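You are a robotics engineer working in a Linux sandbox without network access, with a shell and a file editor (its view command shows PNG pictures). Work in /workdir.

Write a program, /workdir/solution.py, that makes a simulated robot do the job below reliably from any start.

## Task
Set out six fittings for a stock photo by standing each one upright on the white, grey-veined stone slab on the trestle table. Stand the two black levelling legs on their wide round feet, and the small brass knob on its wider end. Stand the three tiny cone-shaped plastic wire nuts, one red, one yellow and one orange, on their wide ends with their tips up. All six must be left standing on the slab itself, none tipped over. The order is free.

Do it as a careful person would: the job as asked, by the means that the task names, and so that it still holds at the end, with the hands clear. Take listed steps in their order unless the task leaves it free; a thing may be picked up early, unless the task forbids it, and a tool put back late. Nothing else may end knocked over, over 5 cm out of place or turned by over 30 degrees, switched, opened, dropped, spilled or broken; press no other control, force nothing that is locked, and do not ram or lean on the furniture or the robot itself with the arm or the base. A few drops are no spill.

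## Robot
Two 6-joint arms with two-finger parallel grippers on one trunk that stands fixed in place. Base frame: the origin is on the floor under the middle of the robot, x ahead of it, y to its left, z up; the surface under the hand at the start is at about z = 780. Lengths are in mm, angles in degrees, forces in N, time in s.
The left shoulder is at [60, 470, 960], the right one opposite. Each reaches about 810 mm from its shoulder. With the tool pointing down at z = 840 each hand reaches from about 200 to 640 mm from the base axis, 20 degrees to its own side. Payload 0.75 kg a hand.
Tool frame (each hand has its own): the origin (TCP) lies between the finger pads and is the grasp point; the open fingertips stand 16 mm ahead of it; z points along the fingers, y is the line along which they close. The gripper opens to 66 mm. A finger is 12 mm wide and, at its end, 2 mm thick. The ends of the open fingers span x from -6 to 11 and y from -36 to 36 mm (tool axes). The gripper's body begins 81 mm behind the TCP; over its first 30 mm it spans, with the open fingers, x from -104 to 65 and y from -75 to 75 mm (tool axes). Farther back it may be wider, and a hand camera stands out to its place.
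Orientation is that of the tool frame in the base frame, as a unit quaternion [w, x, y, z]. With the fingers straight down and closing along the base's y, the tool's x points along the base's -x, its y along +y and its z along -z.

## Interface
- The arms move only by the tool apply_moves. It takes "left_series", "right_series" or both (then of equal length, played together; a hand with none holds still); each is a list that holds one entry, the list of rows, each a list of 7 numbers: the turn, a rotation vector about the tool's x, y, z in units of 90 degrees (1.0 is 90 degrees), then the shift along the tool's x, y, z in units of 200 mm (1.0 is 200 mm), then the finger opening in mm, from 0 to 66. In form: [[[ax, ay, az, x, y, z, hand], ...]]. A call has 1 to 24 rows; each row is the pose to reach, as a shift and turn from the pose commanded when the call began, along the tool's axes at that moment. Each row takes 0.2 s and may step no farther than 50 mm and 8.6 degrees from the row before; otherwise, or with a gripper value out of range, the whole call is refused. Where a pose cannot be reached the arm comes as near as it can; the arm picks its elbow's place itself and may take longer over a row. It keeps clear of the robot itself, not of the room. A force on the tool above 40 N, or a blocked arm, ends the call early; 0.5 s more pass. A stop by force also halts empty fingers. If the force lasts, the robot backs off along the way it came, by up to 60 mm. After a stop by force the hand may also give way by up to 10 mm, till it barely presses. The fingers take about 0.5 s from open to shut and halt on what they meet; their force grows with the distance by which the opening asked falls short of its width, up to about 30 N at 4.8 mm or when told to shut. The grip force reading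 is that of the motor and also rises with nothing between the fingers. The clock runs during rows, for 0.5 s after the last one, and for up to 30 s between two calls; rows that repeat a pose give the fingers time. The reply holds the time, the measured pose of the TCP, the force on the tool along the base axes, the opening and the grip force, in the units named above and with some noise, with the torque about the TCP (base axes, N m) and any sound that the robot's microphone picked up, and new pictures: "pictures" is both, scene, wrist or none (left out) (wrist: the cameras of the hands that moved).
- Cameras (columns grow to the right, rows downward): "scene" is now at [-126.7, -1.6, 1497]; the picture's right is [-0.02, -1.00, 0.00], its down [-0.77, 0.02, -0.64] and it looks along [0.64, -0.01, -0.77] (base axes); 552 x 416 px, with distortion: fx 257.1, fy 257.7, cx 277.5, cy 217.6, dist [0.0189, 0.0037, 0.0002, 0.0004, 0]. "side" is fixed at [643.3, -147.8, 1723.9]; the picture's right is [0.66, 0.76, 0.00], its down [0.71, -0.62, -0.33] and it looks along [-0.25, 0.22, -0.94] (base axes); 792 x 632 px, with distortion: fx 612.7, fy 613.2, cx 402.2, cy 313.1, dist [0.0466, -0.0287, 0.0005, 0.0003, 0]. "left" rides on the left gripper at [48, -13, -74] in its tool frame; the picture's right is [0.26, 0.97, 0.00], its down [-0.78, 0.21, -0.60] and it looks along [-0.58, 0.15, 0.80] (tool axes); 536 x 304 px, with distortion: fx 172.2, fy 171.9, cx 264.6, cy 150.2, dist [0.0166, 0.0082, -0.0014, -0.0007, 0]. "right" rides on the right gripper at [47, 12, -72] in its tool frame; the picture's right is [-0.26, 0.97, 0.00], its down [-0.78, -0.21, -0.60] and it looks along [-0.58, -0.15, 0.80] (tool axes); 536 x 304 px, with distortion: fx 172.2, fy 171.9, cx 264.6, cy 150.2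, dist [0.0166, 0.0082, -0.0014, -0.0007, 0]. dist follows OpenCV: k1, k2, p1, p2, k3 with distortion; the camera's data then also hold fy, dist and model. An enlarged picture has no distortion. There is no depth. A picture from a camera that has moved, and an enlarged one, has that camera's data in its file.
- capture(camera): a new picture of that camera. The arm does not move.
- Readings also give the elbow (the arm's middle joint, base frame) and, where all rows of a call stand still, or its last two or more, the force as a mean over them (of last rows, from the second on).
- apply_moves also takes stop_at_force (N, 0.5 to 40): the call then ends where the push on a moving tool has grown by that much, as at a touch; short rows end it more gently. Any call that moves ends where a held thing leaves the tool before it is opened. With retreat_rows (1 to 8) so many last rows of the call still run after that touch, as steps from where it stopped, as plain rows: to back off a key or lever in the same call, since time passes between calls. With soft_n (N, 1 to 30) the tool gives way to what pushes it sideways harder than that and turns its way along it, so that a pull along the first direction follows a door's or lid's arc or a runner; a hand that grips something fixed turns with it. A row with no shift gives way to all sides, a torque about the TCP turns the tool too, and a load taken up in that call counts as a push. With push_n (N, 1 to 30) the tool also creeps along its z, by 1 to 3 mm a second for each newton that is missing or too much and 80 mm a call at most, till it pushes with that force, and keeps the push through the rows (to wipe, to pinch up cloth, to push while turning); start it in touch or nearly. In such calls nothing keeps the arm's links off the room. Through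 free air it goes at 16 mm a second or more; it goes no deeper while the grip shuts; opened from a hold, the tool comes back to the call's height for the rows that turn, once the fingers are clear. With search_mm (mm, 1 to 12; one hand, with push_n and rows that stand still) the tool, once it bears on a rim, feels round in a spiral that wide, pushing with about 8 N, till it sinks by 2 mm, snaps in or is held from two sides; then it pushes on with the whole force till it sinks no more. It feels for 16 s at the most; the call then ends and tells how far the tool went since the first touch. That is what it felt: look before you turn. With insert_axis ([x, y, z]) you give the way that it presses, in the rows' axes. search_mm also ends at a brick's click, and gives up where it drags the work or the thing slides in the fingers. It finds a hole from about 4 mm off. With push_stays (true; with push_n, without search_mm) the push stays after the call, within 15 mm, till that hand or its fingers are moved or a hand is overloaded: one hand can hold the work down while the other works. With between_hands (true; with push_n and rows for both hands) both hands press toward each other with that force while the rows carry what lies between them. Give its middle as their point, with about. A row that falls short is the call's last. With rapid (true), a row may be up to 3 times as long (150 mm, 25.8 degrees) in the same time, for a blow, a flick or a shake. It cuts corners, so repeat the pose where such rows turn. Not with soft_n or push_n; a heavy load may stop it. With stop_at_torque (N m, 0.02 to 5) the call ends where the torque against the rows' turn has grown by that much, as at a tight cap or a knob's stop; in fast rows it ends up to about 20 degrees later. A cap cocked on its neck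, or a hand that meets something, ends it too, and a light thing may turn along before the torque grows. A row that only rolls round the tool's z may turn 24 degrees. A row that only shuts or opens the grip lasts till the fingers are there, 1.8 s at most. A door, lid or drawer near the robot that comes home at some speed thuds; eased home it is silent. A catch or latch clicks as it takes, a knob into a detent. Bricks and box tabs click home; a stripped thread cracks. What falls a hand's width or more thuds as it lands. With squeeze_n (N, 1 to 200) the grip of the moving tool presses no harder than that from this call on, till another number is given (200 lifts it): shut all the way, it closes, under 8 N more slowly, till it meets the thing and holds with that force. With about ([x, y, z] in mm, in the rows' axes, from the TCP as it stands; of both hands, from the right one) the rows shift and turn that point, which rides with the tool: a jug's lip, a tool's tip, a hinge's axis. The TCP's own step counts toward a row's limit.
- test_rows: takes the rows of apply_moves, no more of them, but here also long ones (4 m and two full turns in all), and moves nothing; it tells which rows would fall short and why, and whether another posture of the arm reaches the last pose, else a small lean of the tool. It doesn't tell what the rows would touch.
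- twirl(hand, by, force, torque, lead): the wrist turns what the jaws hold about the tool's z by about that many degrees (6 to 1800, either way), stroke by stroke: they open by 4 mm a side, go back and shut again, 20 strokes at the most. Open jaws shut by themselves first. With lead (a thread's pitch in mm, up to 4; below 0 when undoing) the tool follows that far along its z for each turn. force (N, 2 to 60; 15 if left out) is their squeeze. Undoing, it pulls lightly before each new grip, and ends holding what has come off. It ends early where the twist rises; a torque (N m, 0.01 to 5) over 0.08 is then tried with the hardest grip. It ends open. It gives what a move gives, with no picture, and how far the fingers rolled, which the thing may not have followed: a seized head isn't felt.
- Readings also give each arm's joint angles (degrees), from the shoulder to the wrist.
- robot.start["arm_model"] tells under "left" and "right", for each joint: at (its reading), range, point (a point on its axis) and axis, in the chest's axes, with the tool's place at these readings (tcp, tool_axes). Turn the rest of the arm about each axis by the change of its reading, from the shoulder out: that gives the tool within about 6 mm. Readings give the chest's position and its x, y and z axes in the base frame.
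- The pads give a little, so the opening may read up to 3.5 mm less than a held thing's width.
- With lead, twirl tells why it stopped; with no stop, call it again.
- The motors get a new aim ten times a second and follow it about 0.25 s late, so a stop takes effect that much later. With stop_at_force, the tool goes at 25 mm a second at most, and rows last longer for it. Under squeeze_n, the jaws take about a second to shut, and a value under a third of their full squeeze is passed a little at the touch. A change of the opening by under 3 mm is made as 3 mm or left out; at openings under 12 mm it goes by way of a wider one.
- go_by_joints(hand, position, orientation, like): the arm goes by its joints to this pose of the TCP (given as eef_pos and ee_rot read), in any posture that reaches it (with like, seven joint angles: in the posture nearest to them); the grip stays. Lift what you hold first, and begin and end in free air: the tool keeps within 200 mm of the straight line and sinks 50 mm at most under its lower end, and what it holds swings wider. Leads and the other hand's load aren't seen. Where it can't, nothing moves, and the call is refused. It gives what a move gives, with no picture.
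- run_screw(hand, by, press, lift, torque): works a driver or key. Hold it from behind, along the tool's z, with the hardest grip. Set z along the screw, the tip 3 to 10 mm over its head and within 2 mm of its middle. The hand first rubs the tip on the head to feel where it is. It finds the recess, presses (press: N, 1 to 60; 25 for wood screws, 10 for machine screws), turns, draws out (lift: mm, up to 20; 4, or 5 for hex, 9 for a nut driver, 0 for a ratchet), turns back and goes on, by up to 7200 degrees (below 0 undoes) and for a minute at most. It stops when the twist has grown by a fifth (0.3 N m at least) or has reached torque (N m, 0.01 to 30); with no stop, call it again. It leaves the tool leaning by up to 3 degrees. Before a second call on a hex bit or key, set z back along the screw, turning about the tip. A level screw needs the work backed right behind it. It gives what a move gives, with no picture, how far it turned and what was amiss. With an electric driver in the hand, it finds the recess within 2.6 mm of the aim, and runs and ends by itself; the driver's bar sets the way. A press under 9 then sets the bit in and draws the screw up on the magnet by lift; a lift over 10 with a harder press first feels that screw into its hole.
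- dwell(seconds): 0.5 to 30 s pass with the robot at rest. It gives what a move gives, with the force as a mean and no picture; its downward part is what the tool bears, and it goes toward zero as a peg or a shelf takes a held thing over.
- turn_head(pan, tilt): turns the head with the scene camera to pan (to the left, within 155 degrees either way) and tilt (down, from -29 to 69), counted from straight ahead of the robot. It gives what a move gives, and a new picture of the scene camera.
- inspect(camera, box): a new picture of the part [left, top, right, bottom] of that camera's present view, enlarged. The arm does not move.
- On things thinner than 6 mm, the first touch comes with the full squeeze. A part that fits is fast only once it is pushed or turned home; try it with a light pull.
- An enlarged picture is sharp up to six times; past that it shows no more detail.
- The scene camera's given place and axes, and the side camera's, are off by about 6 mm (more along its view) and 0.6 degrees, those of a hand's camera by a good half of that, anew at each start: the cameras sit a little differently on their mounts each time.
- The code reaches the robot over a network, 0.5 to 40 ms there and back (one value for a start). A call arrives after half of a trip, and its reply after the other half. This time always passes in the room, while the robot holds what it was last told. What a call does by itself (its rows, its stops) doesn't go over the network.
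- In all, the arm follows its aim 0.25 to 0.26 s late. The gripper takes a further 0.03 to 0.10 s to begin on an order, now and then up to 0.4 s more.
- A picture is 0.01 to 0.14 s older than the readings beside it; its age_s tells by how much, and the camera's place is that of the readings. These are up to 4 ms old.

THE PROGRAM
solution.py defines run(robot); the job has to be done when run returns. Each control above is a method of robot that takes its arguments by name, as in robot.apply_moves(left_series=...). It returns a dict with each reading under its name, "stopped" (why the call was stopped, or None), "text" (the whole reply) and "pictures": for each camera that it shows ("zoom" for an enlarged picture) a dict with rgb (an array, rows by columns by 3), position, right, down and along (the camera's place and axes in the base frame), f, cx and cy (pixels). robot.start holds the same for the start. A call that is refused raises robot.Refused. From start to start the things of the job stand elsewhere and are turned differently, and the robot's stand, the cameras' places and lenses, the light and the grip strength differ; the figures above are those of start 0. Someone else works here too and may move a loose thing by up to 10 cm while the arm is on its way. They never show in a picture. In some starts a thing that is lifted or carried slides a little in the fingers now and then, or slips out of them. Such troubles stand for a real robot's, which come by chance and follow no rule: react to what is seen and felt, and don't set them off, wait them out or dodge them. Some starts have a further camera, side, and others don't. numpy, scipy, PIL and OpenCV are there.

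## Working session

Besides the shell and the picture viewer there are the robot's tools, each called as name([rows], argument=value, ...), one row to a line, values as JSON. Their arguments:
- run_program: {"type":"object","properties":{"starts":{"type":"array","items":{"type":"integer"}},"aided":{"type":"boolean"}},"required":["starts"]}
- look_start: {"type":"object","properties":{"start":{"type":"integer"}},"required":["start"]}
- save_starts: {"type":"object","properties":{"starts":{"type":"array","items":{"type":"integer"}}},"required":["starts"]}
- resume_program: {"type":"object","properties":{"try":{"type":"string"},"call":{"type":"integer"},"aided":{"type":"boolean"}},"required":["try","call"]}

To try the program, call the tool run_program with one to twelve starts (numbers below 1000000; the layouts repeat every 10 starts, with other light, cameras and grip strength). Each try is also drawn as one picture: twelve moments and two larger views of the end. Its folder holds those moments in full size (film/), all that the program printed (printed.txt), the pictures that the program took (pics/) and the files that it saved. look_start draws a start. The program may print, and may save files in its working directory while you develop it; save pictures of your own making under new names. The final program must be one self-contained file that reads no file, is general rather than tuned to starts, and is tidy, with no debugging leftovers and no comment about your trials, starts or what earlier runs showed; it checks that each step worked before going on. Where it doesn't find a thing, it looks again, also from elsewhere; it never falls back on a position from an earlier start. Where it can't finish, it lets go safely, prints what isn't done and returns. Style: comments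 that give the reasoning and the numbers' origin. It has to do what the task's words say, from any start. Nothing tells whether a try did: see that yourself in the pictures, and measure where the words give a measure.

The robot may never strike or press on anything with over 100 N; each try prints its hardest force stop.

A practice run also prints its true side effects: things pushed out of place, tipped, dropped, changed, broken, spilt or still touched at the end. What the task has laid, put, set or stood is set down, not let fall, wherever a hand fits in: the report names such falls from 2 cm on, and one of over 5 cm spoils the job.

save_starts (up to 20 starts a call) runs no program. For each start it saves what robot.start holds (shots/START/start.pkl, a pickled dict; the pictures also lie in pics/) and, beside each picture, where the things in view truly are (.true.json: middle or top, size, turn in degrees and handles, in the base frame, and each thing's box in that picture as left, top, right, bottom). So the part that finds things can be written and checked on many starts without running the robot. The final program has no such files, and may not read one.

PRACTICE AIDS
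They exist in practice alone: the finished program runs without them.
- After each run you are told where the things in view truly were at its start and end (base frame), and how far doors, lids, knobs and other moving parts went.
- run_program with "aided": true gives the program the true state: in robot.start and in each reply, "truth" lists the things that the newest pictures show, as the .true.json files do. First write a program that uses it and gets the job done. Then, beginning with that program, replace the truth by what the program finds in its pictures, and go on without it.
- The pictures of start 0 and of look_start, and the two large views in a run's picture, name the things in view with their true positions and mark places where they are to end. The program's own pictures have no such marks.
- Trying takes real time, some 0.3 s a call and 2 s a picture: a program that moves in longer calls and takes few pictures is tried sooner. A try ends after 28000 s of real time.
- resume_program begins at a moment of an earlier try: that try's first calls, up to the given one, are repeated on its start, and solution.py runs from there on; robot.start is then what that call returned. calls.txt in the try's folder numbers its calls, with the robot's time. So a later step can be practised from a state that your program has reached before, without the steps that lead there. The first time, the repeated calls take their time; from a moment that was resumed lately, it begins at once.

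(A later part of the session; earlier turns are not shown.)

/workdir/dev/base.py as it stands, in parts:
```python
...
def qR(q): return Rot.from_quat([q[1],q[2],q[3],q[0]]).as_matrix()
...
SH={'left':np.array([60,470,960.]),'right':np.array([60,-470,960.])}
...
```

```bash
cd /workdir/runs/002_start0; ls . pics film; cut -c1-330 printed.txt | head -100 | grep -v "^ t[3-6]" ; grep "^ t[2-6]" printed.txt | cut -c1-175 | head -75
```

```text
.:
calls.txt
film
film.png
log.pkl
pics
printed.txt
solution.py

film:
00_0s.png
01_5s.png
02_15s.png
03_21s.png
04_26s.png
05_36s.png
06_41s.png
07_52s.png
08_57s.png
09_62s.png
10_72s.png
11_73s.png

pics:
000_left.json
000_left.png
000_right.json
000_right.png
000_scene.json
000_scene.png
000_side.json
000_side.png
001_zoom.json
001_zoom.png
003_right.json
003_right.png
004_right.json
004_right.png
005_right.json
005_right.png
007_right.json
007_right.png
008_right.json
008_right.png
009_zoom.json
009_zoom.png
010_zoom.json
010_zoom.png
012_right.json
012_right.png
013_right.json
013_right.png
015_right.json
015_right.png
016_right.json
016_right.png
017_right.json
017_right.png
018_zoom.json
018_zoom.png
019_zoom.json
019_zoom.png
020_zoom.json
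020_zoom.png
021_right.json
021_right.png
022_right.json
022_right.png
024_right.json
024_right.png
025_right.json
025_right.png
dict_keys(['stopped', 'text', 't', 'left_eef_pos', 'left_ee_rot', 'left_contact_force', 'left_torque', 'left_gripper_width', 'left_gripper_force', 'left_joint angles', 'left_elbow', 'right_eef_pos', 'right_ee_rot', 'right_contact_force', 'right_torque', 'right_gripper_width', 'right_gripper_force', 'right_joint angles', 'right_e
[{'name': 'levelling leg', 'centre': [432.0, 266.0, 825.0], 'size': [60.0, 60.0, 90.0], 'yaw': 84.0, 'tilt': 0, 'foot_top_z': [780.0, 870.0]}, {'name': 'quartz sample slab', 'centre': [613.0, 82.0, 790.0], 'size': [360.0, 200.0, 20.0], 'yaw': -83.0, 'tilt': 0, 'foot_top_z': [780.0, 800.0]}, {'name': 'levelling leg', 'centre': [6
zgrip {'position': array([-126.7,   -1.6, 1497. ]), 'right': array([-0.0202, -0.9998,  0.    ]), 'down': array([-0.771 ,  0.0156, -0.6367]), 'along': array([ 0.6366, -0.0128, -0.7711]), 'f': 1077.8, 'cx': 131.6, 'cy': 402.9, 'age_s': 0.031, 'rgb': (417, 552, 3)}
4.19 times; it has an f, cx and cy of its own
joints t1.5 cmd [ 480. -150.  900.] err [-5.6 -2.2 -7.5] rot [-1.09  1.08 -0.33] F [-18.7, -13.9, -0.5] w 66.0 0.1 q [37.6, 38.9, 0.0, 63.4, -0.1, 79.3, 0.6]
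 t2.4 cmd [ 480. -150.  900.] err [-3.2 -1.2 -7.2] rot [-0.84  1.05  0.04] F [-19.4, -14.3, -2.3] w 66.0 0.1 q [37.4, 39.2, 0.0, 62.9, 0.0, 79.3, 0.1]
t: 6.2
left_eef_pos: [367.1, 200.5, 1011.2]
left_ee_rot: [-0.005, 0.0, 1.0, 0.005]
left_contact_force: [3.7, -2.7, 2.3]
left_torque: [0.28, 0.17, -0.01]
left_gripper_width: 66.0
left_gripper_force: 0.2
left_joint angles: [41.2, 10.5, 0.0, 85.9, 0.1, 84.4, 41.2]
left_elbow: [144.9, 395.1, 1243.9]
right_eef_pos: [498.3, -171.3, 828.4]
right_ee_rot: [0.243, -0.287, 0.924, 0.073]
right_contact_force: [2.7, 3.9, 5.3]
right_torque: [-0.26, 0.33, 0.03]
right_gripper_width: 66.0
right_gripper_force: 0.1
right_joint angles: [34.3, 29.5, 0.0, 99.6, -0.4, 21.5, 0.1]
right_elbow: [224.8, -357.1, 1191.9]
right joints allow a turn about the tool's z of: [170.0, -170.0]
chest position: [0.1, -0.2, 960.0]
chest axes: [[1.0, 0.0, 0.0], [0.0, 1.0, 0.0], [0.0, 0.0, 1.0]]
head pan, tilt: [-1.2, 50.5]
zknob {'position': array([ 428. , -203.7,  867.8]), 'right': array([-0.3646,  0.923 ,  0.1227]), 'down': array([0.4296, 0.0498, 0.9016]), 'along': array([ 0.8262,  0.3814, -0.4146]), 'f': 529.6, 'cx': 422.2, 'cy': 266.6, 'age_s': 0.033, 'rgb': (306, 536, 3)}
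zside {'position': array([ 643.3, -147.8, 1723.9]), 'right': array([0.6552, 0.7555, 0.    ]), 'down': array([ 0.7134, -0.6187, -0.3291]), 'along': array([-0.2486,  0.2156, -0.9443]), 'f': 1952.1, 'cx': 723.2, 'cy': -123.1, 'age_s': 0.084, 'rgb': (632, 792, 3)}
 t7.7 cmd [ 500. -170.  900.] err [ -6.9  -4.4 -27.4] rot [-1.98  2.51  0.22] F [-1.6, -0.7, -9.6] w 66.0 0.0 q [34.3, 24.5, 0.0, 97.1, -0.2, 31.6, -0.1]
 t9.4 cmd [427. -58. 900.] err [-1.9 -4.6 -7.5] rot [-0.86  0.81 -0.04] F [-12.5, -14.3, -1.0] w 66.0 0.1 q [48.1, 25.7, 0.0, 91.4, 0.0, 34.1, -0.2]
 t10.4 cmd [427. -58. 870.] err [ 0.7 -1.2 -0.7] rot [-0.39  0.38 -0.1 ] F [3.5, 2.6, 6.4] w 66.0 0.1 q [48.2, 28.4, 0.0, 92.1, 0.0, 30.2, -0.2]
 t11.3 cmd [427. -58. 840.] err [-0.5 -2.4 -2.2] rot [-0.47  0.47  0.01] F [2.6, 5.1, 5.0] w 66.0 0.1 q [48.1, 31.4, 0.0, 93.9, 0.3, 25.4, -0.4]
 t12.2 cmd [427. -58. 825.] err [-0.4 -2.5 -2.5] rot [-0.57  0.42 -0.01] F [2.5, 3.5, 5.8] w 66.0 0.1 q [48.1, 33.1, 0.0, 94.4, 0.4, 23.3, -0.7]
znut {'position': array([ 366.4, -108.7,  862.2]), 'right': array([-0.5757,  0.8078,  0.1271]), 'down': array([0.4085, 0.1495, 0.9004]), 'along': array([ 0.7084,  0.5703, -0.416 ]), 'f': 531.8, 'cx': 284.9, 'cy': 316.1, 'age_s': 0.026, 'rgb': (306, 536, 3)}
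zside2 {'position': array([ 643.3, -147.8, 1723.9]), 'right': array([0.6552, 0.7555, 0.    ]), 'down': array([ 0.7134, -0.6187, -0.3291]), 'along': array([-0.2486,  0.2156, -0.9443]), 'f': 1944.3, 'cx': 665.1, 'cy': 136.4, 'age_s': 0.054, 'rgb': (632, 792, 3)}
zscene2 {'position': array([-126.7,   -1.6, 1497. ]), 'right': array([-0.0202, -0.9998,  0.    ]), 'down': array([-0.771 ,  0.0156, -0.6367]), 'along': array([ 0.6366, -0.0128, -0.7711]), 'f': 1076.0, 'cx': 165.3, 'cy': 206.7, 'age_s': 0.016, 'rgb': (417, 552, 3)}
 t13.9 cmd [427. -58. 825.] err [-0.3 -2.8 -3.3] rot [-0.31  0.39  0.07] F [1.2, 3.8, 5.2] w 40.0 0.0 q [48.1, 33.1, 0.0, 94.5, 0.5, 22.9, -0.8]
 t15.5 cmd [427. -58. 825.] err [-0.2 -2.8 -3.8] rot [-0.26  0.29  0.06] F [3.9, 2.4, 5.6] w 19.9 0.1 q [48.1, 33.1, 0.0, 94.7, 0.4, 22.6, -0.7]
 t17.0 cmd [427. -58. 825.] err [-0.1 -3.  -4.1] rot [-0.22  0.19  0.05] F [3.2, 3.1, 5.5] w 0.0 23.8 q [48.1, 33.1, 0.0, 94.8, 0.4, 22.5, -0.7]
 t18.8 cmd [427. -58. 825.] err [-1.  -4.3 -6. ] rot [-0.78  0.42  0.32] F [-0.6, -0.7, 4.0] w 66.0 0.0 q [48.1, 33.2, 0.0, 94.8, 0.3, 22.9, -0.9]
 t20.1 cmd [427. -58. 900.] err [ -3.8  -6.9 -30.1] rot [-2.51  1.96  0.34] F [-1.9, -2.7, -9.5] w 66.0 0.0 q [48.1, 28.0, 0.0, 91.7, 0.1, 33.6, -0.6]
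 t20.8 cmd [428. -58. 900.] err [ -4.7  -6.7 -29.6] rot [-2.51  1.96  0.34] F [-1.5, -2.7, -9.7] w 66.0 0.0 q [48.1, 28.0, 0.0, 91.7, 0.1, 33.6, -0.6]
 t21.6 cmd [429. -58. 900.] err [ -5.8  -6.4 -28.9] rot [-2.46  1.86  0.33] F [-3.2, -2.1, -9.6] w 66.0 0.1 q [48.1, 27.9, 0.0, 91.6, 0.1, 33.6, -0.6]
 t22.3 cmd [430. -58. 900.] err [ -5.9  -5.5 -27. ] rot [-2.34  1.91  0.26] F [-4.0, -3.2, -8.5] w 66.0 0.1 q [48.1, 27.9, 0.0, 91.3, 0.1, 33.9, -0.6]
 t23.0 cmd [431. -58. 900.] err [ -5.6  -4.2 -24.6] rot [-2.24  1.71  0.23] F [-4.7, -5.0, -7.2] w 66.0 0.1 q [48.1, 27.9, 0.0, 90.9, 0.1, 34.0, -0.6]
 t23.7 cmd [432. -58. 900.] err [ -6.4  -4.1 -24.1] rot [-2.09  1.63  0.29] F [-4.9, -4.3, -7.1] w 66.0 0.0 q [48.1, 27.9, 0.0, 90.8, 0.1, 34.1, -0.6]
 t24.5 cmd [433. -58. 900.] err [ -5.1  -4.2 -21.8] rot [-2.02  1.54  0.18] F [-7.0, -6.0, -5.9] w 66.0 0.2 q [47.9, 27.9, 0.0, 90.4, 0.2, 34.3, -0.8]
 t25.2 cmd [432. -58. 900.] err [ -3.9  -4.1 -21.5] rot [-2.02  1.54  0.18] F [-0.1, -1.9, -4.0] w 66.0 0.1 q [47.9, 27.9, 0.0, 90.3, 0.2, 34.4, -0.8]
 t25.9 cmd [431. -58. 900.] err [ -3.1  -4.  -21.2] rot [-2.02  1.54  0.18] F [5.0, 5.3, -3.2] w 66.0 0.0 q [47.9, 27.9, 0.0, 90.3, 0.2, 34.4, -0.8]
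 t26.7 cmd [430. -58. 900.] err [ -2.6  -3.5 -21.1] rot [-1.87  1.48  0.2 ] F [6.4, 4.8, -3.0] w 66.0 0.1 q [48.0, 27.8, 0.0, 90.3, 0.1, 34.4, -0.6]
 t27.4 cmd [429. -58. 900.] err [ -1.4  -3.2 -21. ] rot [-1.87  1.48  0.2 ] F [9.3, 8.8, -1.0] w 66.0 0.1 q [48.0, 27.8, 0.0, 90.3, 0.1, 34.3, -0.6]
 t28.1 cmd [428. -58. 900.] err [ -0.9  -2.8 -21. ] rot [-1.87  1.48  0.2 ] F [11.0, 13.8, -1.6] w 66.0 0.0 q [48.1, 27.8, 0.0, 90.3, 0.0, 34.3, -0.4]
 t28.9 cmd [427. -58. 900.] err [ -1.1  -2.5 -21.3] rot [-1.87  1.48  0.2 ] F [12.6, 13.6, -1.5] w 66.0 0.0 q [48.2, 27.8, 0.0, 90.4, -0.1, 34.2, -0.3]
 t29.6 cmd [426. -58. 900.] err [ -1.   -2.2 -22. ] rot [-2.02  1.54  0.18] F [13.4, 14.1, -2.2] w 66.0 0.1 q [48.3, 27.8, 0.0, 90.6, -0.2, 34.2, -0.1]
 t2.4 cmd [ 480. -150.  900.] err [-3.2 -1.2 -7.2] rot [-0.84  1.05  0.04] F [-19.4, -14.3, -2.3] w 66.0 0.1 q [37.4, 39.2, 0.0, 62.9, 0.0, 79.3, 0.1]
 t4.1 cmd [ 480. -150.  900.] err [ -2.8  -1.6 -21. ] rot [-1.62  2.   -0.12] F [15.0, 11.0, -2.7] w 66.0 0.1 q [37.4, 23.8, 0.0, 97.0, -0.4, 31.8, 0.4]
 t5.3 cmd [ 500. -170.  860.] err [-2.2 -0.5 -1.8] rot [-0.43  0.4   0.08] F [4.0, 3.5, 6.2] w 66.0 0.1 q [34.4, 26.2, 0.0, 98.5, -0.4, 26.0, 0.3]
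 t6.2 cmd [ 500. -170.  830.] err [-1.7 -1.3 -1.6] rot [-0.56  0.36  0.15] F [2.7, 3.9, 5.3] w 66.0 0.1 q [34.3, 29.5, 0.0, 99.6, -0.4, 21.5, 0.1]
 t20.1 cmd [427. -58. 900.] err [ -3.8  -6.9 -30.1] rot [-2.51  1.96  0.34] F [-1.9, -2.7, -9.5] w 66.0 0.0 q [48.1, 28.0, 0.0, 91.7, 0.1, 33.6, -0.6]
 t20.8 cmd [428. -58. 900.] err [ -4.7  -6.7 -29.6] rot [-2.51  1.96  0.34] F [-1.5, -2.7, -9.7] w 66.0 0.0 q [48.1, 28.0, 0.0, 91.7, 0.1, 33.6, -0.6]
 t21.6 cmd [429. -58. 900.] err [ -5.8  -6.4 -28.9] rot [-2.46  1.86  0.33] F [-3.2, -2.1, -9.6] w 66.0 0.1 q [48.1, 27.9, 0.0, 91.6, 0.1, 33.6, -0.6]
 t22.3 cmd [430. -58. 900.] err [ -5.9  -5.5 -27. ] rot [-2.34  1.91  0.26] F [-4.0, -3.2, -8.5] w 66.0 0.1 q [48.1, 27.9, 0.0, 91.3, 0.1, 33.9, -0.6]
 t23.0 cmd [431. -58. 900.] err [ -5.6  -4.2 -24.6] rot [-2.24  1.71  0.23] F [-4.7, -5.0, -7.2] w 66.0 0.1 q [48.1, 27.9, 0.0, 90.9, 0.1, 34.0, -0.6]
 t23.7 cmd [432. -58. 900.] err [ -6.4  -4.1 -24.1] rot [-2.09  1.63  0.29] F [-4.9, -4.3, -7.1] w 66.0 0.0 q [48.1, 27.9, 0.0, 90.8, 0.1, 34.1, -0.6]
 t24.5 cmd [433. -58. 900.] err [ -5.1  -4.2 -21.8] rot [-2.02  1.54  0.18] F [-7.0, -6.0, -5.9] w 66.0 0.2 q [47.9, 27.9, 0.0, 90.4, 0.2, 34.3, -0.8]
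 t25.2 cmd [432. -58. 900.] err [ -3.9  -4.1 -21.5] rot [-2.02  1.54  0.18] F [-0.1, -1.9, -4.0] w 66.0 0.1 q [47.9, 27.9, 0.0, 90.3, 0.2, 34.4, -0.8]
 t25.9 cmd [431. -58. 900.] err [ -3.1  -4.  -21.2] rot [-2.02  1.54  0.18] F [5.0, 5.3, -3.2] w 66.0 0.0 q [47.9, 27.9, 0.0, 90.3, 0.2, 34.4, -0.8]
 t26.7 cmd [430. -58. 900.] err [ -2.6  -3.5 -21.1] rot [-1.87  1.48  0.2 ] F [6.4, 4.8, -3.0] w 66.0 0.1 q [48.0, 27.8, 0.0, 90.3, 0.1, 34.4, -0.6]
 t27.4 cmd [429. -58. 900.] err [ -1.4  -3.2 -21. ] rot [-1.87  1.48  0.2 ] F [9.3, 8.8, -1.0] w 66.0 0.1 q [48.0, 27.8, 0.0, 90.3, 0.1, 34.3, -0.6]
 t28.1 cmd [428. -58. 900.] err [ -0.9  -2.8 -21. ] rot [-1.87  1.48  0.2 ] F [11.0, 13.8, -1.6] w 66.0 0.0 q [48.1, 27.8, 0.0, 90.3, 0.0, 34.3, -0.4]
 t28.9 cmd [427. -58. 900.] err [ -1.1  -2.5 -21.3] rot [-1.87  1.48  0.2 ] F [12.6, 13.6, -1.5] w 66.0 0.0 q [48.2, 27.8, 0.0, 90.4, -0.1, 34.2, -0.3]
 t29.6 cmd [426. -58. 900.] err [ -1.   -2.2 -22. ] rot [-2.02  1.54  0.18] F [13.4, 14.1, -2.2] w 66.0 0.1 q [48.3, 27.8, 0.0, 90.6, -0.2, 34.2, -0.1]
 t30.3 cmd [425. -58. 900.] err [ -1.1  -2.5 -23.3] rot [-2.05  1.55  0.24] F [14.1, 13.9, -2.3] w 66.0 0.1 q [48.5, 27.8, 0.0, 90.8, -0.3, 34.1, 0.1]
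 t31.0 cmd [424. -58. 900.] err [ -1.3  -2.9 -23.7] rot [-2.1   1.65  0.25] F [13.9, 13.0, -3.8] w 66.0 0.0 q [48.5, 27.7, 0.0, 91.0, -0.4, 34.1, 0.2]
 t31.8 cmd [423. -58. 900.] err [ -1.3  -2.4 -23.9] rot [-2.1   1.65  0.25] F [13.5, 15.4, -2.9] w 66.0 0.1 q [48.6, 27.6, 0.0, 91.1, -0.5, 34.0, 0.4]
 t32.5 cmd [422. -58. 900.] err [ -1.2  -3.1 -23.7] rot [-2.1   1.65  0.25] F [14.5, 14.3, -2.4] w 66.0 0.1 q [48.7, 27.5, 0.0, 91.5, -0.5, 33.8, 0.5]
 t33.2 cmd [421. -58. 900.] err [ -0.7  -2.5 -24.2] rot [-2.05  1.55  0.24] F [13.7, 14.3, -3.1] w 66.0 0.1 q [48.8, 27.4, 0.0, 91.6, -0.6, 33.6, 0.6]
 t34.0 cmd [422. -58. 900.] err [ -1.8  -2.6 -24. ] rot [-2.05  1.55  0.24] F [13.2, 15.5, -2.6] w 66.0 0.0 q [48.8, 27.4, 0.0, 91.6, -0.6, 33.6, 0.6]
 t34.7 cmd [423. -58. 900.] err [ -2.9  -2.7 -23.9] rot [-2.05  1.55  0.24] F [9.1, 11.6, -4.6] w 66.0 0.1 q [48.8, 27.4, 0.0, 91.7, -0.6, 33.6, 0.6]
 t35.4 cmd [424. -58. 900.] err [ -3.9  -2.8 -23.8] rot [-2.05  1.55  0.24] F [6.0, 8.3, -4.3] w 66.0 0.1 q [48.8, 27.3, 0.0, 91.7, -0.5, 33.6, 0.5]
 t36.2 cmd [425. -58. 900.] err [ -4.5  -3.5 -23.5] rot [-2.14  1.48  0.25] F [3.3, 5.0, -5.6] w 66.0 0.0 q [48.7, 27.3, 0.0, 91.7, -0.4, 33.6, 0.3]
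 t36.9 cmd [426. -58. 900.] err [ -4.6  -4.2 -23.2] rot [-2.14  1.48  0.25] F [-4.3, -3.0, -5.2] w 66.0 0.1 q [48.5, 27.3, 0.0, 91.7, -0.4, 33.7, 0.1]
 t37.6 cmd [427. -58. 900.] err [ -5.4  -3.5 -22.2] rot [-2.    1.43  0.27] F [-6.4, -5.8, -6.7] w 66.0 0.1 q [48.5, 27.3, 0.0, 91.5, -0.3, 33.7, 0.1]
 t38.4 cmd [427. -57. 900.] err [ -5.2  -4.3 -21.9] rot [-2.    1.43  0.27] F [-6.1, -6.7, -5.8] w 66.0 0.0 q [48.5, 27.3, 0.0, 91.5, -0.3, 33.7, 0.1]
 t39.1 cmd [427. -56. 900.] err [ -4.3  -4.7 -20.4] rot [-1.95  1.33  0.26] F [-5.9, -8.3, -5.6] w 66.0 0.0 q [48.5, 27.3, 0.0, 91.2, -0.3, 33.9, 0.1]
 t39.8 cmd [427. -55. 900.] err [ -3.4  -4.8 -18.9] rot [-1.75  1.14  0.31] F [-7.5, -8.4, -4.1] w 66.0 0.0 q [48.5, 27.2, 0.0, 91.0, -0.3, 33.9, 0.1]
 t40.5 cmd [427. -54. 900.] err [ -3.2  -5.4 -17.9] rot [-1.62  1.2   0.23] F [-7.4, -9.9, -4.4] w 66.0 0.0 q [48.5, 27.2, 0.0, 90.7, -0.3, 34.1, 0.1]
 t41.3 cmd [427. -53. 900.] err [ -3.2  -4.7 -16.6] rot [-1.57  1.1   0.22] F [-7.9, -10.7, -3.9] w 66.0 0.0 q [48.7, 27.2, 0.0, 90.5, -0.5, 34.1, 0.4]
 t42.0 cmd [427. -52. 900.] err [ -3.2  -5.1 -15.9] rot [-1.43  1.04  0.23] F [-8.2, -11.0, -3.4] w 66.0 0.1 q [48.7, 27.2, 0.0, 90.4, -0.5, 34.2, 0.6]
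 t42.7 cmd [427. -53. 900.] err [ -3.4  -3.4 -15.1] rot [-1.3   1.1   0.16] F [-6.5, -6.2, -2.0] w 66.0 0.1 q [48.8, 27.2, 0.0, 90.3, -0.4, 34.2, 0.6]
 t43.5 cmd [427. -54. 900.] err [ -3.3  -2.3 -14.9] rot [-1.3   1.1   0.16] F [-3.5, -2.9, -2.7] w 66.0 0.0 q [48.7, 27.2, 0.0, 90.3, -0.2, 34.3, 0.3]
 t44.2 cmd [427. -55. 900.] err [ -2.8  -1.7 -15. ] rot [-1.3   1.1   0.16] F [3.9, 4.9, -0.1] w 66.0 0.0 q [48.7, 27.2, 0.0, 90.3, -0.2, 34.3, 0.2]
 t44.9 cmd [427. -56. 900.] err [ -2.4  -1.1 -15. ] rot [-1.3   1.1   0.16] F [7.2, 8.9, 0.1] w 66.0 0.1 q [48.6, 27.2, 0.0, 90.3, -0.1, 34.2, 0.1]
 t45.7 cmd [427. -57. 900.] err [ -2.   -0.5 -15.2] rot [-1.22  1.13  0.29] F [5.7, 7.7, -1.0] w 66.0 0.1 q [48.5, 27.2, 0.0, 90.3, 0.0, 34.2, 0.0]
 t46.4 cmd [427. -58. 900.] err [ -3.1  -1.1 -17.1] rot [-1.53  1.27  0.21] F [10.6, 12.0, 0.2] w 66.0 0.0 q [48.5, 27.2, 0.0, 90.7, 0.0, 34.2, -0.1]
 t47.1 cmd [427. -59. 900.] err [ -3.   -0.8 -17.9] rot [-1.53  1.27  0.21] F [9.4, 13.4, -0.1] w 66.0 0.0 q [48.4, 27.2, 0.0, 90.8, 0.1, 34.0, -0.3]
 t47.9 cmd [427. -60. 900.] err [ -2.7  -0.8 -18.6] rot [-1.57  1.37  0.23] F [10.9, 13.2, 0.3] w 66.0 0.0 q [48.3, 27.2, 0.0, 91.0, 0.2, 34.0, -0.4]
 t48.6 cmd [427. -61. 900.] err [ -2.6  -0.7 -19.4] rot [-1.57  1.37  0.23] F [10.4, 12.5, 0.0] w 66.0 0.1 q [48.2, 27.2, 0.0, 91.2, 0.3, 33.8, -0.5]
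 t49.3 cmd [427. -62. 900.] err [ -2.6  -0.4 -20.2] rot [-1.62  1.47  0.24] F [10.0, 12.6, 0.2] w 66.0 0.0 q [48.1, 27.2, 0.0, 91.3, 0.3, 33.8, -0.7]
 t50.0 cmd [427. -63. 900.] err [ -2.3  -0.3 -20.7] rot [-1.77  1.53  0.22] F [12.2, 13.5, -2.4] w 66.0 0.1 q [48.0, 27.1, 0.0, 91.4, 0.4, 33.8, -0.8]
 t50.8 cmd [427. -64. 900.] err [ -2.7  -0.9 -22.1] rot [-1.82  1.66  0.19] F [11.5, 14.1, -1.7] w 66.0 0.2 q [47.9, 27.1, 0.0, 91.8, 0.5, 33.6, -1.0]
 t51.5 cmd [427. -63. 900.] err [ -1.9  -2.7 -22.1] rot [-1.82  1.66  0.19] F [9.4, 9.9, -3.1] w 66.0 0.1 q [47.8, 27.1, 0.0, 91.8, 0.6, 33.6, -1.2]
 t52.2 cmd [427. -62. 900.] err [ -1.9  -3.7 -22. ] rot [-1.82  1.66  0.19] F [6.4, 5.5, -3.4] w 66.0 0.1 q [47.8, 27.1, 0.0, 91.8, 0.6, 33.6, -1.2]
 t53.0 cmd [427. -61. 900.] err [ -1.8  -4.7 -21.8] rot [-1.7   1.71  0.12] F [3.3, 1.4, -4.2] w 66.0 0.0 q [47.8, 27.1, 0.0, 91.8, 0.6, 33.6, -1.0]
 t53.7 cmd [427. -60. 900.] err [ -2.9  -4.7 -21.4] rot [-1.7   1.71  0.12] F [1.6, 0.1, -4.2] w 66.0 0.0 q [48.0, 27.1, 0.0, 91.8, 0.4, 33.6, -0.7]
 t54.4 cmd [427. -59. 900.] err [ -3.4  -5.1 -21.5] rot [-1.75  1.57  0.08] F [-2.9, -4.8, -6.2] w 66.0 0.0 q [48.1, 27.0, 0.0, 91.7, 0.3, 33.6, -0.6]
 t55.1 cmd [427. -58. 900.] err [ -3.   -4.7 -19.6] rot [-1.7   1.44  0.11] F [-6.3, -8.2, -4.4] w 66.0 0.0 q [48.1, 27.0, 0.0, 91.5, 0.3, 33.7, -0.5]
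 t55.9 cmd [427. -58. 901.] err [ -3.2  -4.8 -20.5] rot [-1.75  1.57  0.08] F [-3.2, -4.3, -5.6] w 66.0 0.1 q [48.2, 27.0, 0.0, 91.4, 0.3, 33.9, -0.5]
 t56.6 cmd [427. -58. 902.] err [ -3.4  -4.9 -21.4] rot [-1.75  1.57  0.08] F [-2.1, -4.2, -5.8] w 66.0 0.0 q [48.2, 27.0, 0.0, 91.4, 0.3, 34.0, -0.5]
 t57.3 cmd [427. -58. 903.] err [ -4.3  -5.  -22.6] rot [-1.94  1.73  0.07] F [-3.7, -6.5, -6.5] w 66.0 0.0 q [48.3, 27.0, 0.0, 91.4, 0.2, 34.2, -0.4]
 t58.1 cmd [427. -58. 904.] err [ -4.4  -5.  -23.2] rot [-1.97  1.71  0.17] F [-3.9, -6.5, -7.2] w 66.0 0.1 q [48.3, 27.0, 0.0, 91.3, 0.2, 34.4, -0.4]
 t58.8 cmd [427. -58. 905.] err [ -4.2  -4.8 -23.8] rot [-1.97  1.71  0.17] F [-0.2, -1.3, -6.5] w 66.0 0.1 q [48.3, 27.0, 0.0, 91.2, 0.2, 34.4, -0.4]
 t59.5 cmd [427. -58. 906.] err [ -4.5  -5.1 -24.7] rot [-2.02  1.81  0.19] F [-1.8, -2.2, -7.4] w 66.0 0.2 q [48.3, 27.0, 0.0, 91.2, 0.2, 34.6, -0.4]
 t60.3 cmd [427. -58. 905.] err [ -4.3  -4.7 -23.1] rot [-2.02  1.81  0.19] F [-4.8, -6.2, -6.0] w 66.0 0.1 q [48.3, 26.9, 0.0, 91.1, 0.2, 34.7, -0.4]
 t61.0 cmd [427. -58. 904.] err [ -4.2  -4.6 -21.8] rot [-1.97  1.71  0.17] F [-1.1, -1.4, -3.9] w 66.0 0.0 q [48.3, 26.9, 0.0, 91.1, 0.2, 34.7, -0.4]
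 t61.7 cmd [427. -58. 903.] err [ -3.9  -4.5 -20.3] rot [-1.97  1.71  0.17] F [-2.3, -2.0, -2.8] w 66.0 0.0 q [48.3, 26.9, 0.0, 91.0, 0.2, 34.7, -0.4]
 t62.5 cmd [427. -58. 902.] err [ -3.5  -4.1 -18.9] rot [-1.77  1.53  0.22] F [2.2, 2.9, -2.1] w 66.0 0.1 q [48.3, 26.9, 0.0, 91.0, 0.2, 34.5, -0.4]
 t63.2 cmd [427. -58. 901.] err [ -2.9  -3.6 -17.5] rot [-1.62  1.47  0.24] F [3.3, 3.9, -0.3] w 66.0 0.0 q [48.3, 26.9, 0.0, 91.0, 0.2, 34.3, -0.4]
 t63.9 cmd [427. -58. 900.] err [ -2.7  -3.3 -16.3] rot [-1.57  1.37  0.23] F [3.7, 2.9, 0.0] w 66.0 0.1 q [48.3, 26.9, 0.0, 91.0, 0.2, 34.2, -0.3]
 t64.6 cmd [427. -58. 899.] err [ -2.3  -3.  -15.1] rot [-1.39  1.3   0.18] F [6.0, 7.7, 0.0] w 66.0 0.2 q [48.3, 26.9, 0.0, 91.0, 0.2, 34.0, -0.3]
 t65.4 cmd [427. -58. 898.] err [ -1.9  -2.6 -13.8] rot [-1.13  1.06  0.07] F [7.3, 6.7, 2.1] w 66.0 0.1 q [48.3, 26.9, 0.0, 91.1, 0.2, 33.8, -0.3]
 t66.1 cmd [427. -58. 897.] err [ -1.8  -2.5 -12.8] rot [-1.15  1.04  0.17] F [3.6, 3.4, 2.0] w 66.0 0.0 q [48.3, 26.9, 0.0, 91.1, 0.2, 33.7, -0.3]
 t66.8 cmd [427. -58. 896.] err [ -1.6  -2.2 -11.8] rot [-1.11  0.94  0.16] F [4.2, 4.2, 1.7] w 66.0 0.0 q [48.3, 26.9, 0.0, 91.1, 0.1, 33.6, -0.3]
 t67.6 cmd [427. -58. 895.] err [ -1.5  -2.  -10.7] rot [-1.11  0.94  0.16] F [2.7, 2.6, 2.2] w 66.0 0.1 q [48.3, 26.9, 0.0, 91.1, 0.1, 33.5, -0.3]
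 t68.3 cmd [427. -58. 894.] err [-1.4 -1.8 -9.6] rot [-0.95  0.86  0.22] F [1.1, 1.1, 2.4] w 66.0 0.0 q [48.3, 26.9, 0.0, 91.1, 0.1, 33.4, -0.3]
 t69.0 cmd [427. -58. 895.] err [ -1.4  -1.8 -10.7] rot [-0.95  0.86  0.22] F [1.1, 0.8, 2.8] w 66.0 0.0 q [48.3, 26.9, 0.0, 91.1, 0.1, 33.4, -0.3]
 t69.8 cmd [427. -58. 896.] err [ -1.4  -1.8 -11.8] rot [-0.95  0.86  0.22] F [-1.2, -1.0, 1.5] w 66.0 0.1 q [48.3, 26.9, 0.0, 91.1, 0.1, 33.4, -0.3]
```

View /workdir/runs/002_start0/film.png

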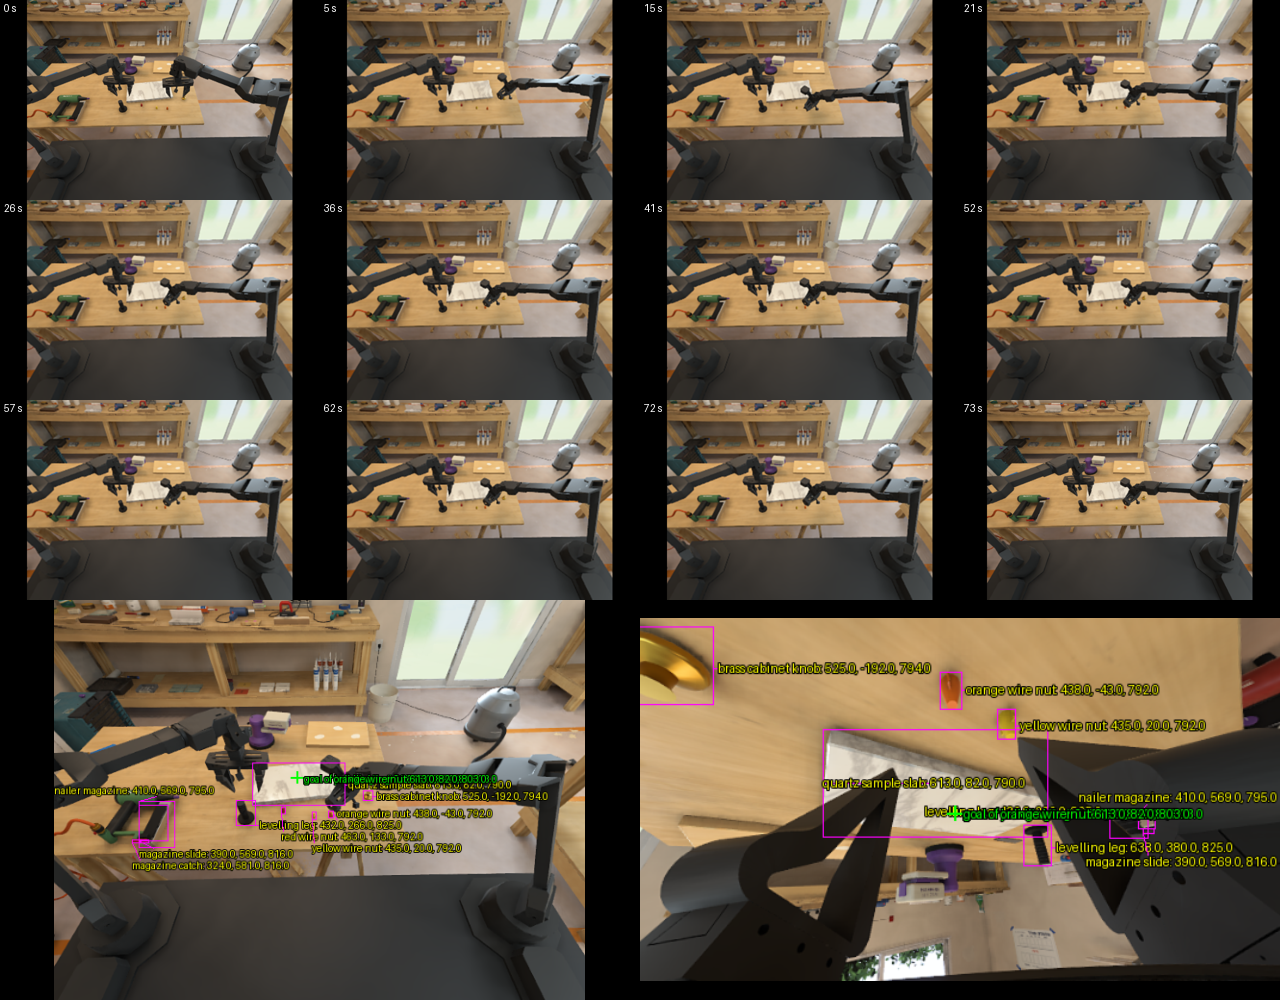

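```bash
cd /workdir; cat > dev/mont.py <<'E'
import sys,cv2,numpy as np
def mont(ims,cols,w,out,labels=None):
    t=[]
    for i,im in enumerate(ims):
        if isinstance(im,str):
            lab=im.split('/')[-1][:-4]; im=cv2.imread(im)
        else: lab=str(i) if labels is None else labels[i]; im=np.ascontiguousarray(im[...,::-1]) if im.ndim==3 else cv2.cvtColor(im,cv2.COLOR_GRAY2BGR)
        im=cv2.resize(im,(w,int(im.shape[0]*w/im.shape[1])),interpolation=cv2.INTER_AREA if w<im.shape[1] else cv2.INTER_CUBIC)
        cv2.putText(im,lab,(3,12),0,0.45,(0,255,0),1); t.append(im)
    rows=[]
    for i in range(0,len(t),cols):
        r=t[i:i+cols]; h=max(a.shape[0] for a in r)
        r=[cv2.copyMakeBorder(a,0,h-a.shape[0],0,0,0) for a in r]+[np.zeros((h,w,3),np.uint8)]*(cols-len(r))
        rows.append(np.hstack(r))
    cv2.imwrite(out,np.vstack(rows))
if __name__=='__main__':
    mont(sys.argv[3:],int(sys.argv[1]),int(sys.argv[2]),'/tmp/m.png')
E
cd runs/002_start0/pics; python3 ../../../dev/mont.py 3 536 001_zoom.png 019_zoom.png 020_zoom.png 009_zoom.png 018_zoom.png 007_right.png 013_right.png 015_right.png 016_right.png 017_right.png 022_right.png 024_right.png; grep -A25 "^zgrip" ../printed.txt | head -5 | cut -c1-300; head -c 1500 ../calls.txt
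```

```text
zgrip {'position': array([-126.7,   -1.6, 1497. ]), 'right': array([-0.0202, -0.9998,  0.    ]), 'down': array([-0.771 ,  0.0156, -0.6367]), 'along': array([ 0.6366, -0.0128, -0.7711]), 'f': 1077.8, 'cx': 131.6, 'cy': 402.9, 'age_s': 0.031, 'rgb': (417, 552, 3)}
4.19 times; it has an f, cx and cy of its own
joints t1.5 cmd [ 480. -150.  900.] err [-5.6 -2.2 -7.5] rot [-1.09  1.08 -0.33] F [-18.7, -13.9, -0.5] w 66.0 0.1 q [37.6, 38.9, 0.0, 63.4, -0.1, 79.3, 0.6]
 t2.4 cmd [ 480. -150.  900.] err [-3.2 -1.2 -7.2] rot [-0.84  1.05  0.04] F [-19.4, -14.3, -2.3] w 66.0 0.1 q [37.4, 39.2, 0.0, 62.9, 0.0, 79.3, 0.1]
 t4.1 cmd [ 480. -150.  900.] err [ -2.8  -1.6 -21. ] rot [-1.62  2.   -0.12] F [15.0, 11.0, -2.7] w 66.0 0.1 q [37.4, 23.8, 0.0, 97.0, -0.4, 31.8, 0.4]
1 0.1 s inspect
2 1.5 s go_by_joints
3 2.4 s apply_moves
4 4.1 s apply_moves
5 5.3 s apply_moves
6 6.2 s apply_moves
7 6.3 s capture
8 6.3 s inspect
9 6.3 s inspect
10 7.7 s apply_moves
11 9.4 s apply_moves
12 10.4 s apply_moves
13 11.3 s apply_moves
14 12.2 s apply_moves
15 12.3 s capture
16 12.3 s inspect
17 12.3 s inspect
18 12.4 s inspect
19 13.9 s apply_moves
20 15.5 s apply_moves
21 17.0 s apply_moves
22 18.8 s apply_moves
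23 20.1 s apply_moves
24 20.8 s apply_moves
25 21.6 s apply_moves
26 22.3 s apply_moves
27 23.0 s apply_moves
28 23.7 s apply_moves
29 24.5 s apply_moves
30 25.2 s apply_moves
31 25.9 s apply_moves
32 26.7 s apply_moves
33 27.4 s apply_moves
34 28.1 s apply_moves
35 28.9 s apply_moves
36 29.6 s apply_moves
37 30.3 s apply_moves
38 31.0 s apply_moves
39 31.8 s apply_moves
40 32.5 s apply_moves
41 33.2 s apply_moves
42 34.0 s apply_moves
43 34.7 s apply_moves
44 35.4 s apply_moves
45 36.2 s apply_moves
46 36.9 s apply_moves
47 37.6 s apply_moves
48 38.4 s apply_moves
49 39.1 s apply_moves
50 39.8 s apply_moves
51 40.5 s apply_moves
52 41.3 s apply_moves
53 42.0 s apply_moves
54 42.7 s apply_moves
55 43.5 s apply_moves
56 44.2 s apply_moves
57 44.9 s apply_moves
58 45.7 s apply_moves
59 46.4 s apply_moves
60 47.1 s apply_moves
61 47.9 s apply_moves
62 48.6 s apply_moves
63 49.3 s apply_moves
64 50.0 s apply_moves
65 50.8 s apply_moves
66 51.5 s apply_moves
67 52.2 s apply_moves
68 53.0 s apply_moves
69 53.7 s apply_moves
70 54.4 s apply_moves
71 55.1 s a
```

View /tmp/m.png

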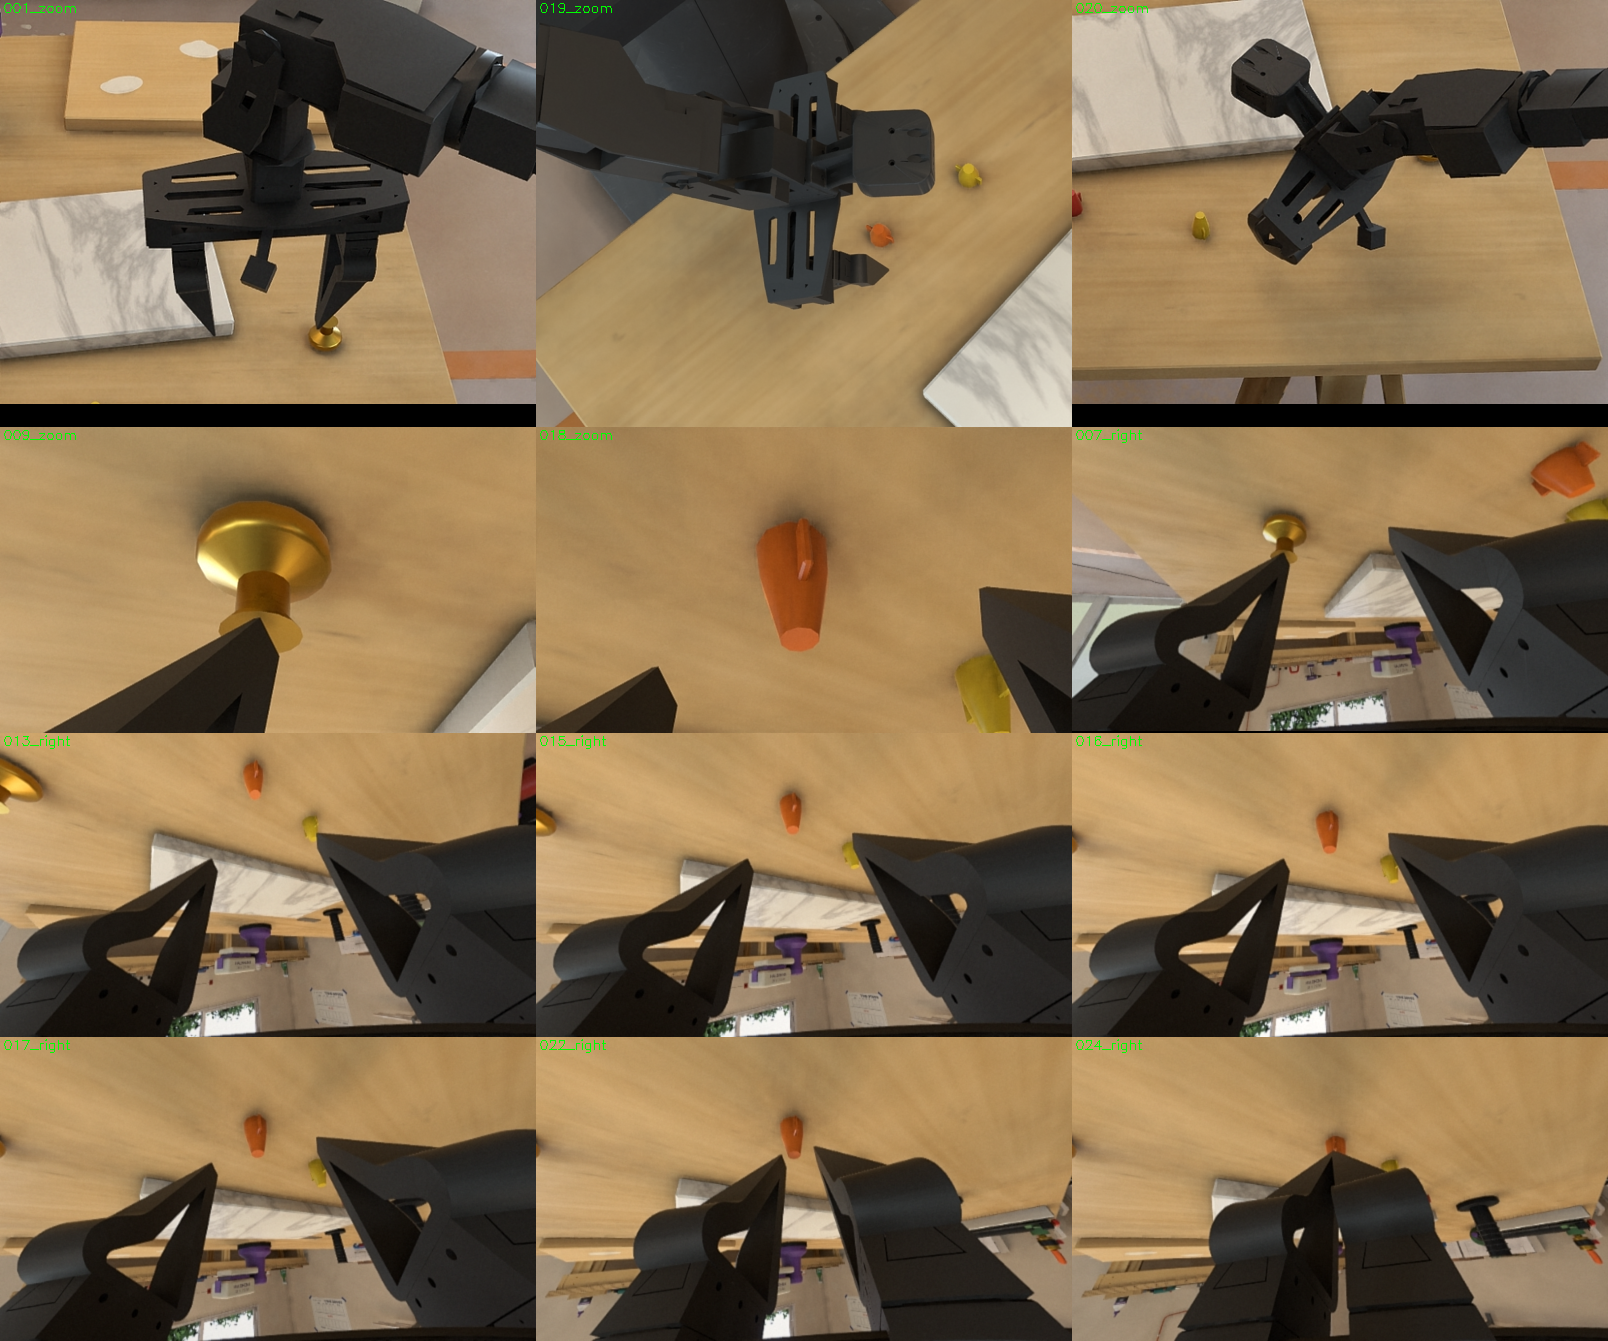

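```bash
cd /workdir; cat >> dev/base.py <<'E'
UP,UPA,FORE,HAND=305.85,11.227,300.0,199.7
def Rz(a): a=np.radians(a); c,s=np.cos(a),np.sin(a); return np.array([[c,-s,0],[s,c,0],[0,0,1]])
def Ry(a): a=np.radians(a); c,s=np.cos(a),np.sin(a); return np.array([[c,0,s],[0,1,0],[-s,0,c]])
SG={'left':-1,'right':1}
def fk(h,q):
    s=SG[h]; A=Rz(s*q[0]); el=SH[h]+A@Ry(q[1]+UPA)@[0,0,UP]; B=A@Ry(q[1]+q[2]); w=el+B@[0,0,FORE]
    R=B@Rz(s*q[3])@Ry(q[4])@Rz(s*q[5]); return w+HAND*R[:,2],R
def ik(h,p,R):
    s=SG[h]; w=p-HAND*R[:,2]-SH[h]; a=np.degrees(np.arctan2(w[1],w[0])); d=np.linalg.norm(w)
    if d>=UP+FORE: return None
    el=np.degrees(np.arccos(w[2]/d))
    a1=np.degrees(np.arccos((UP**2+d*d-FORE**2)/(2*UP*d))); a2=np.degrees(np.arccos((FORE**2+d*d-UP**2)/(2*FORE*d)))
    q1=el-a1-UPA; q2=el+a2-q1
    M=(Rz(a)@Ry(q1+q2)).T@R
    return np.array([s*a,q1,q2,s*np.degrees(np.arctan2(M[1,2],M[0,2])),np.degrees(np.arccos(M[2,2])),s*np.degrees(np.arctan2(M[2,1],-M[2,0]))])
def jq(rep,h): return np.delete(np.array(rep[h+'_joint angles']),2)
E
cat > /tmp/t.py <<'E'
import sys; sys.path.insert(0,'dev')
from base import *
np.set_printoptions(precision=2,suppress=True,linewidth=200)
L=pickle.load(open('runs/002_start0/log.pkl','rb'))
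for e in L[::15]:
  for h in ('left','right'):
    r=e['rep']; q=jq(r,h); p,R=fk(h,q); print(h,p-r[h+'_eef_pos'],np.degrees(Rot.from_matrix(R@qR(r[h+'_ee_rot']).T).as_rotvec()),ik(h,np.array(r[h+'_eef_pos']),qR(r[h+'_ee_rot']))-q)
for e in L:
    if 'right' in e['rep'].get('pictures',{}): print(e['rep']['truth'][:2]); break
print(L[0]['rep'].keys())
print(L[0]['rep']['text'][-400:])
E
python3 /tmp/t.py
```

```text
Traceback (most recent call last):
  File "/tmp/t.py", line 7, in <module>
    r=e['rep']; q=jq(r,h); p,R=fk(h,q); print(h,p-r[h+'_eef_pos'],np.degrees(Rot.from_matrix(R@qR(r[h+'_ee_rot']).T).as_rotvec()),ik(h,np.array(r[h+'_eef_pos']),qR(r[h+'_ee_rot']))-q)
                  ~~^^^^^
  File "/workdir/dev/base.py", line 65, in jq
    def jq(rep,h): return np.delete(np.array(rep[h+'_joint angles']),2)
                                             ~~~^^^^^^^^^^^^^^^^^^^
KeyError: 'left_joint angles'
```

```bash
cd /workdir; sed -i 's/for e in L\[::15\]/for e in L[1::15]/' /tmp/t.py; python3 /tmp/t.py
```

```text
left [0.02 0.18 0.02] [-0.12  0.09  0.01] [ 0.1   0.03 -0.03 -0.15  0.01  0.1 ]
right [-0.4   0.59  0.05] [0.04 0.12 0.04] [-0.04 -0.07  0.13 -0.1  -0.14  0.02]
left [ 0.04  0.06 -0.32] [-0.01  0.09  0.01] [ 0.04 -0.05  0.01 -0.07 -0.02  0.04]
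right [-0.07  0.43  0.24] [-0.06 -0.05  0.11] [-0.05 -0.02  0.09  0.11 -0.09 -0.01]
left [0.07 0.22 0.39] [-0.07  0.02  0.01] [ 0.06  0.05  0.01 -0.07 -0.02  0.06]
right [ 0.04 -0.02  0.32] [-0.05 -0.03 -0.05] [-0.03  0.02  0.04  0.15 -0.08 -0.17]
left [-0.47  0.33 -0.22] [-0.08  0.16  0.02] [ 0.07  0.06 -0.13 -0.17 -0.    0.07]
right [-0.03 -0.25 -0.45] [ 0.01  0.1  -0.02] [ 0.05 -0.03 -0.03 -0.16 -0.01  0.13]
left [-0.1   0.1  -0.33] [-0.03  0.08  0.02] [ 0.04 -0.01 -0.05 -0.08  0.02  0.03]
right [ 0.17 -0.31  0.68] [ 0.03 -0.02 -0.01] [ 0.04  0.1  -0.03 -0.04 -0.03  0.06]
left [-0.1   0.2  -0.43] [-0.03  0.08  0.02] [ 0.05  0.   -0.09 -0.08  0.04  0.04]
right [-0.34  0.01  0.1 ] [-0.05  0.07  0.08] [-0.01  0.01  0.03 -0.09 -0.13  0.13]
left [-0.1   0.2  -0.43] [-0.03  0.08  0.02] [ 0.05  0.   -0.09 -0.08  0.04  0.04]
right [-0.28  0.24  0.19] [-0.02  0.04 -0.01] [-0.04  0.    0.05  0.02 -0.1  -0.07]
[{'name': 'levelling leg', 'centre': [432.0, 266.0, 825.0], 'size': [60.0, 60.0, 90.0], 'yaw': 84.0, 'tilt': 0, 'foot_top_z': [780.0, 870.0]}, {'name': 'quartz sample slab', 'centre': [613.0, 82.0, 790.0], 'size': [360.0, 200.0, 20.0], 'yaw': -83.0, 'tilt': 0, 'foot_top_z': [780.0, 800.0]}]
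dict_keys(['stopped', 'text', '4.19 times; it has an f, cx and cy of its own', 'truth', 'pictures'])
4.19 times; it has an f, cx and cy of its own
```

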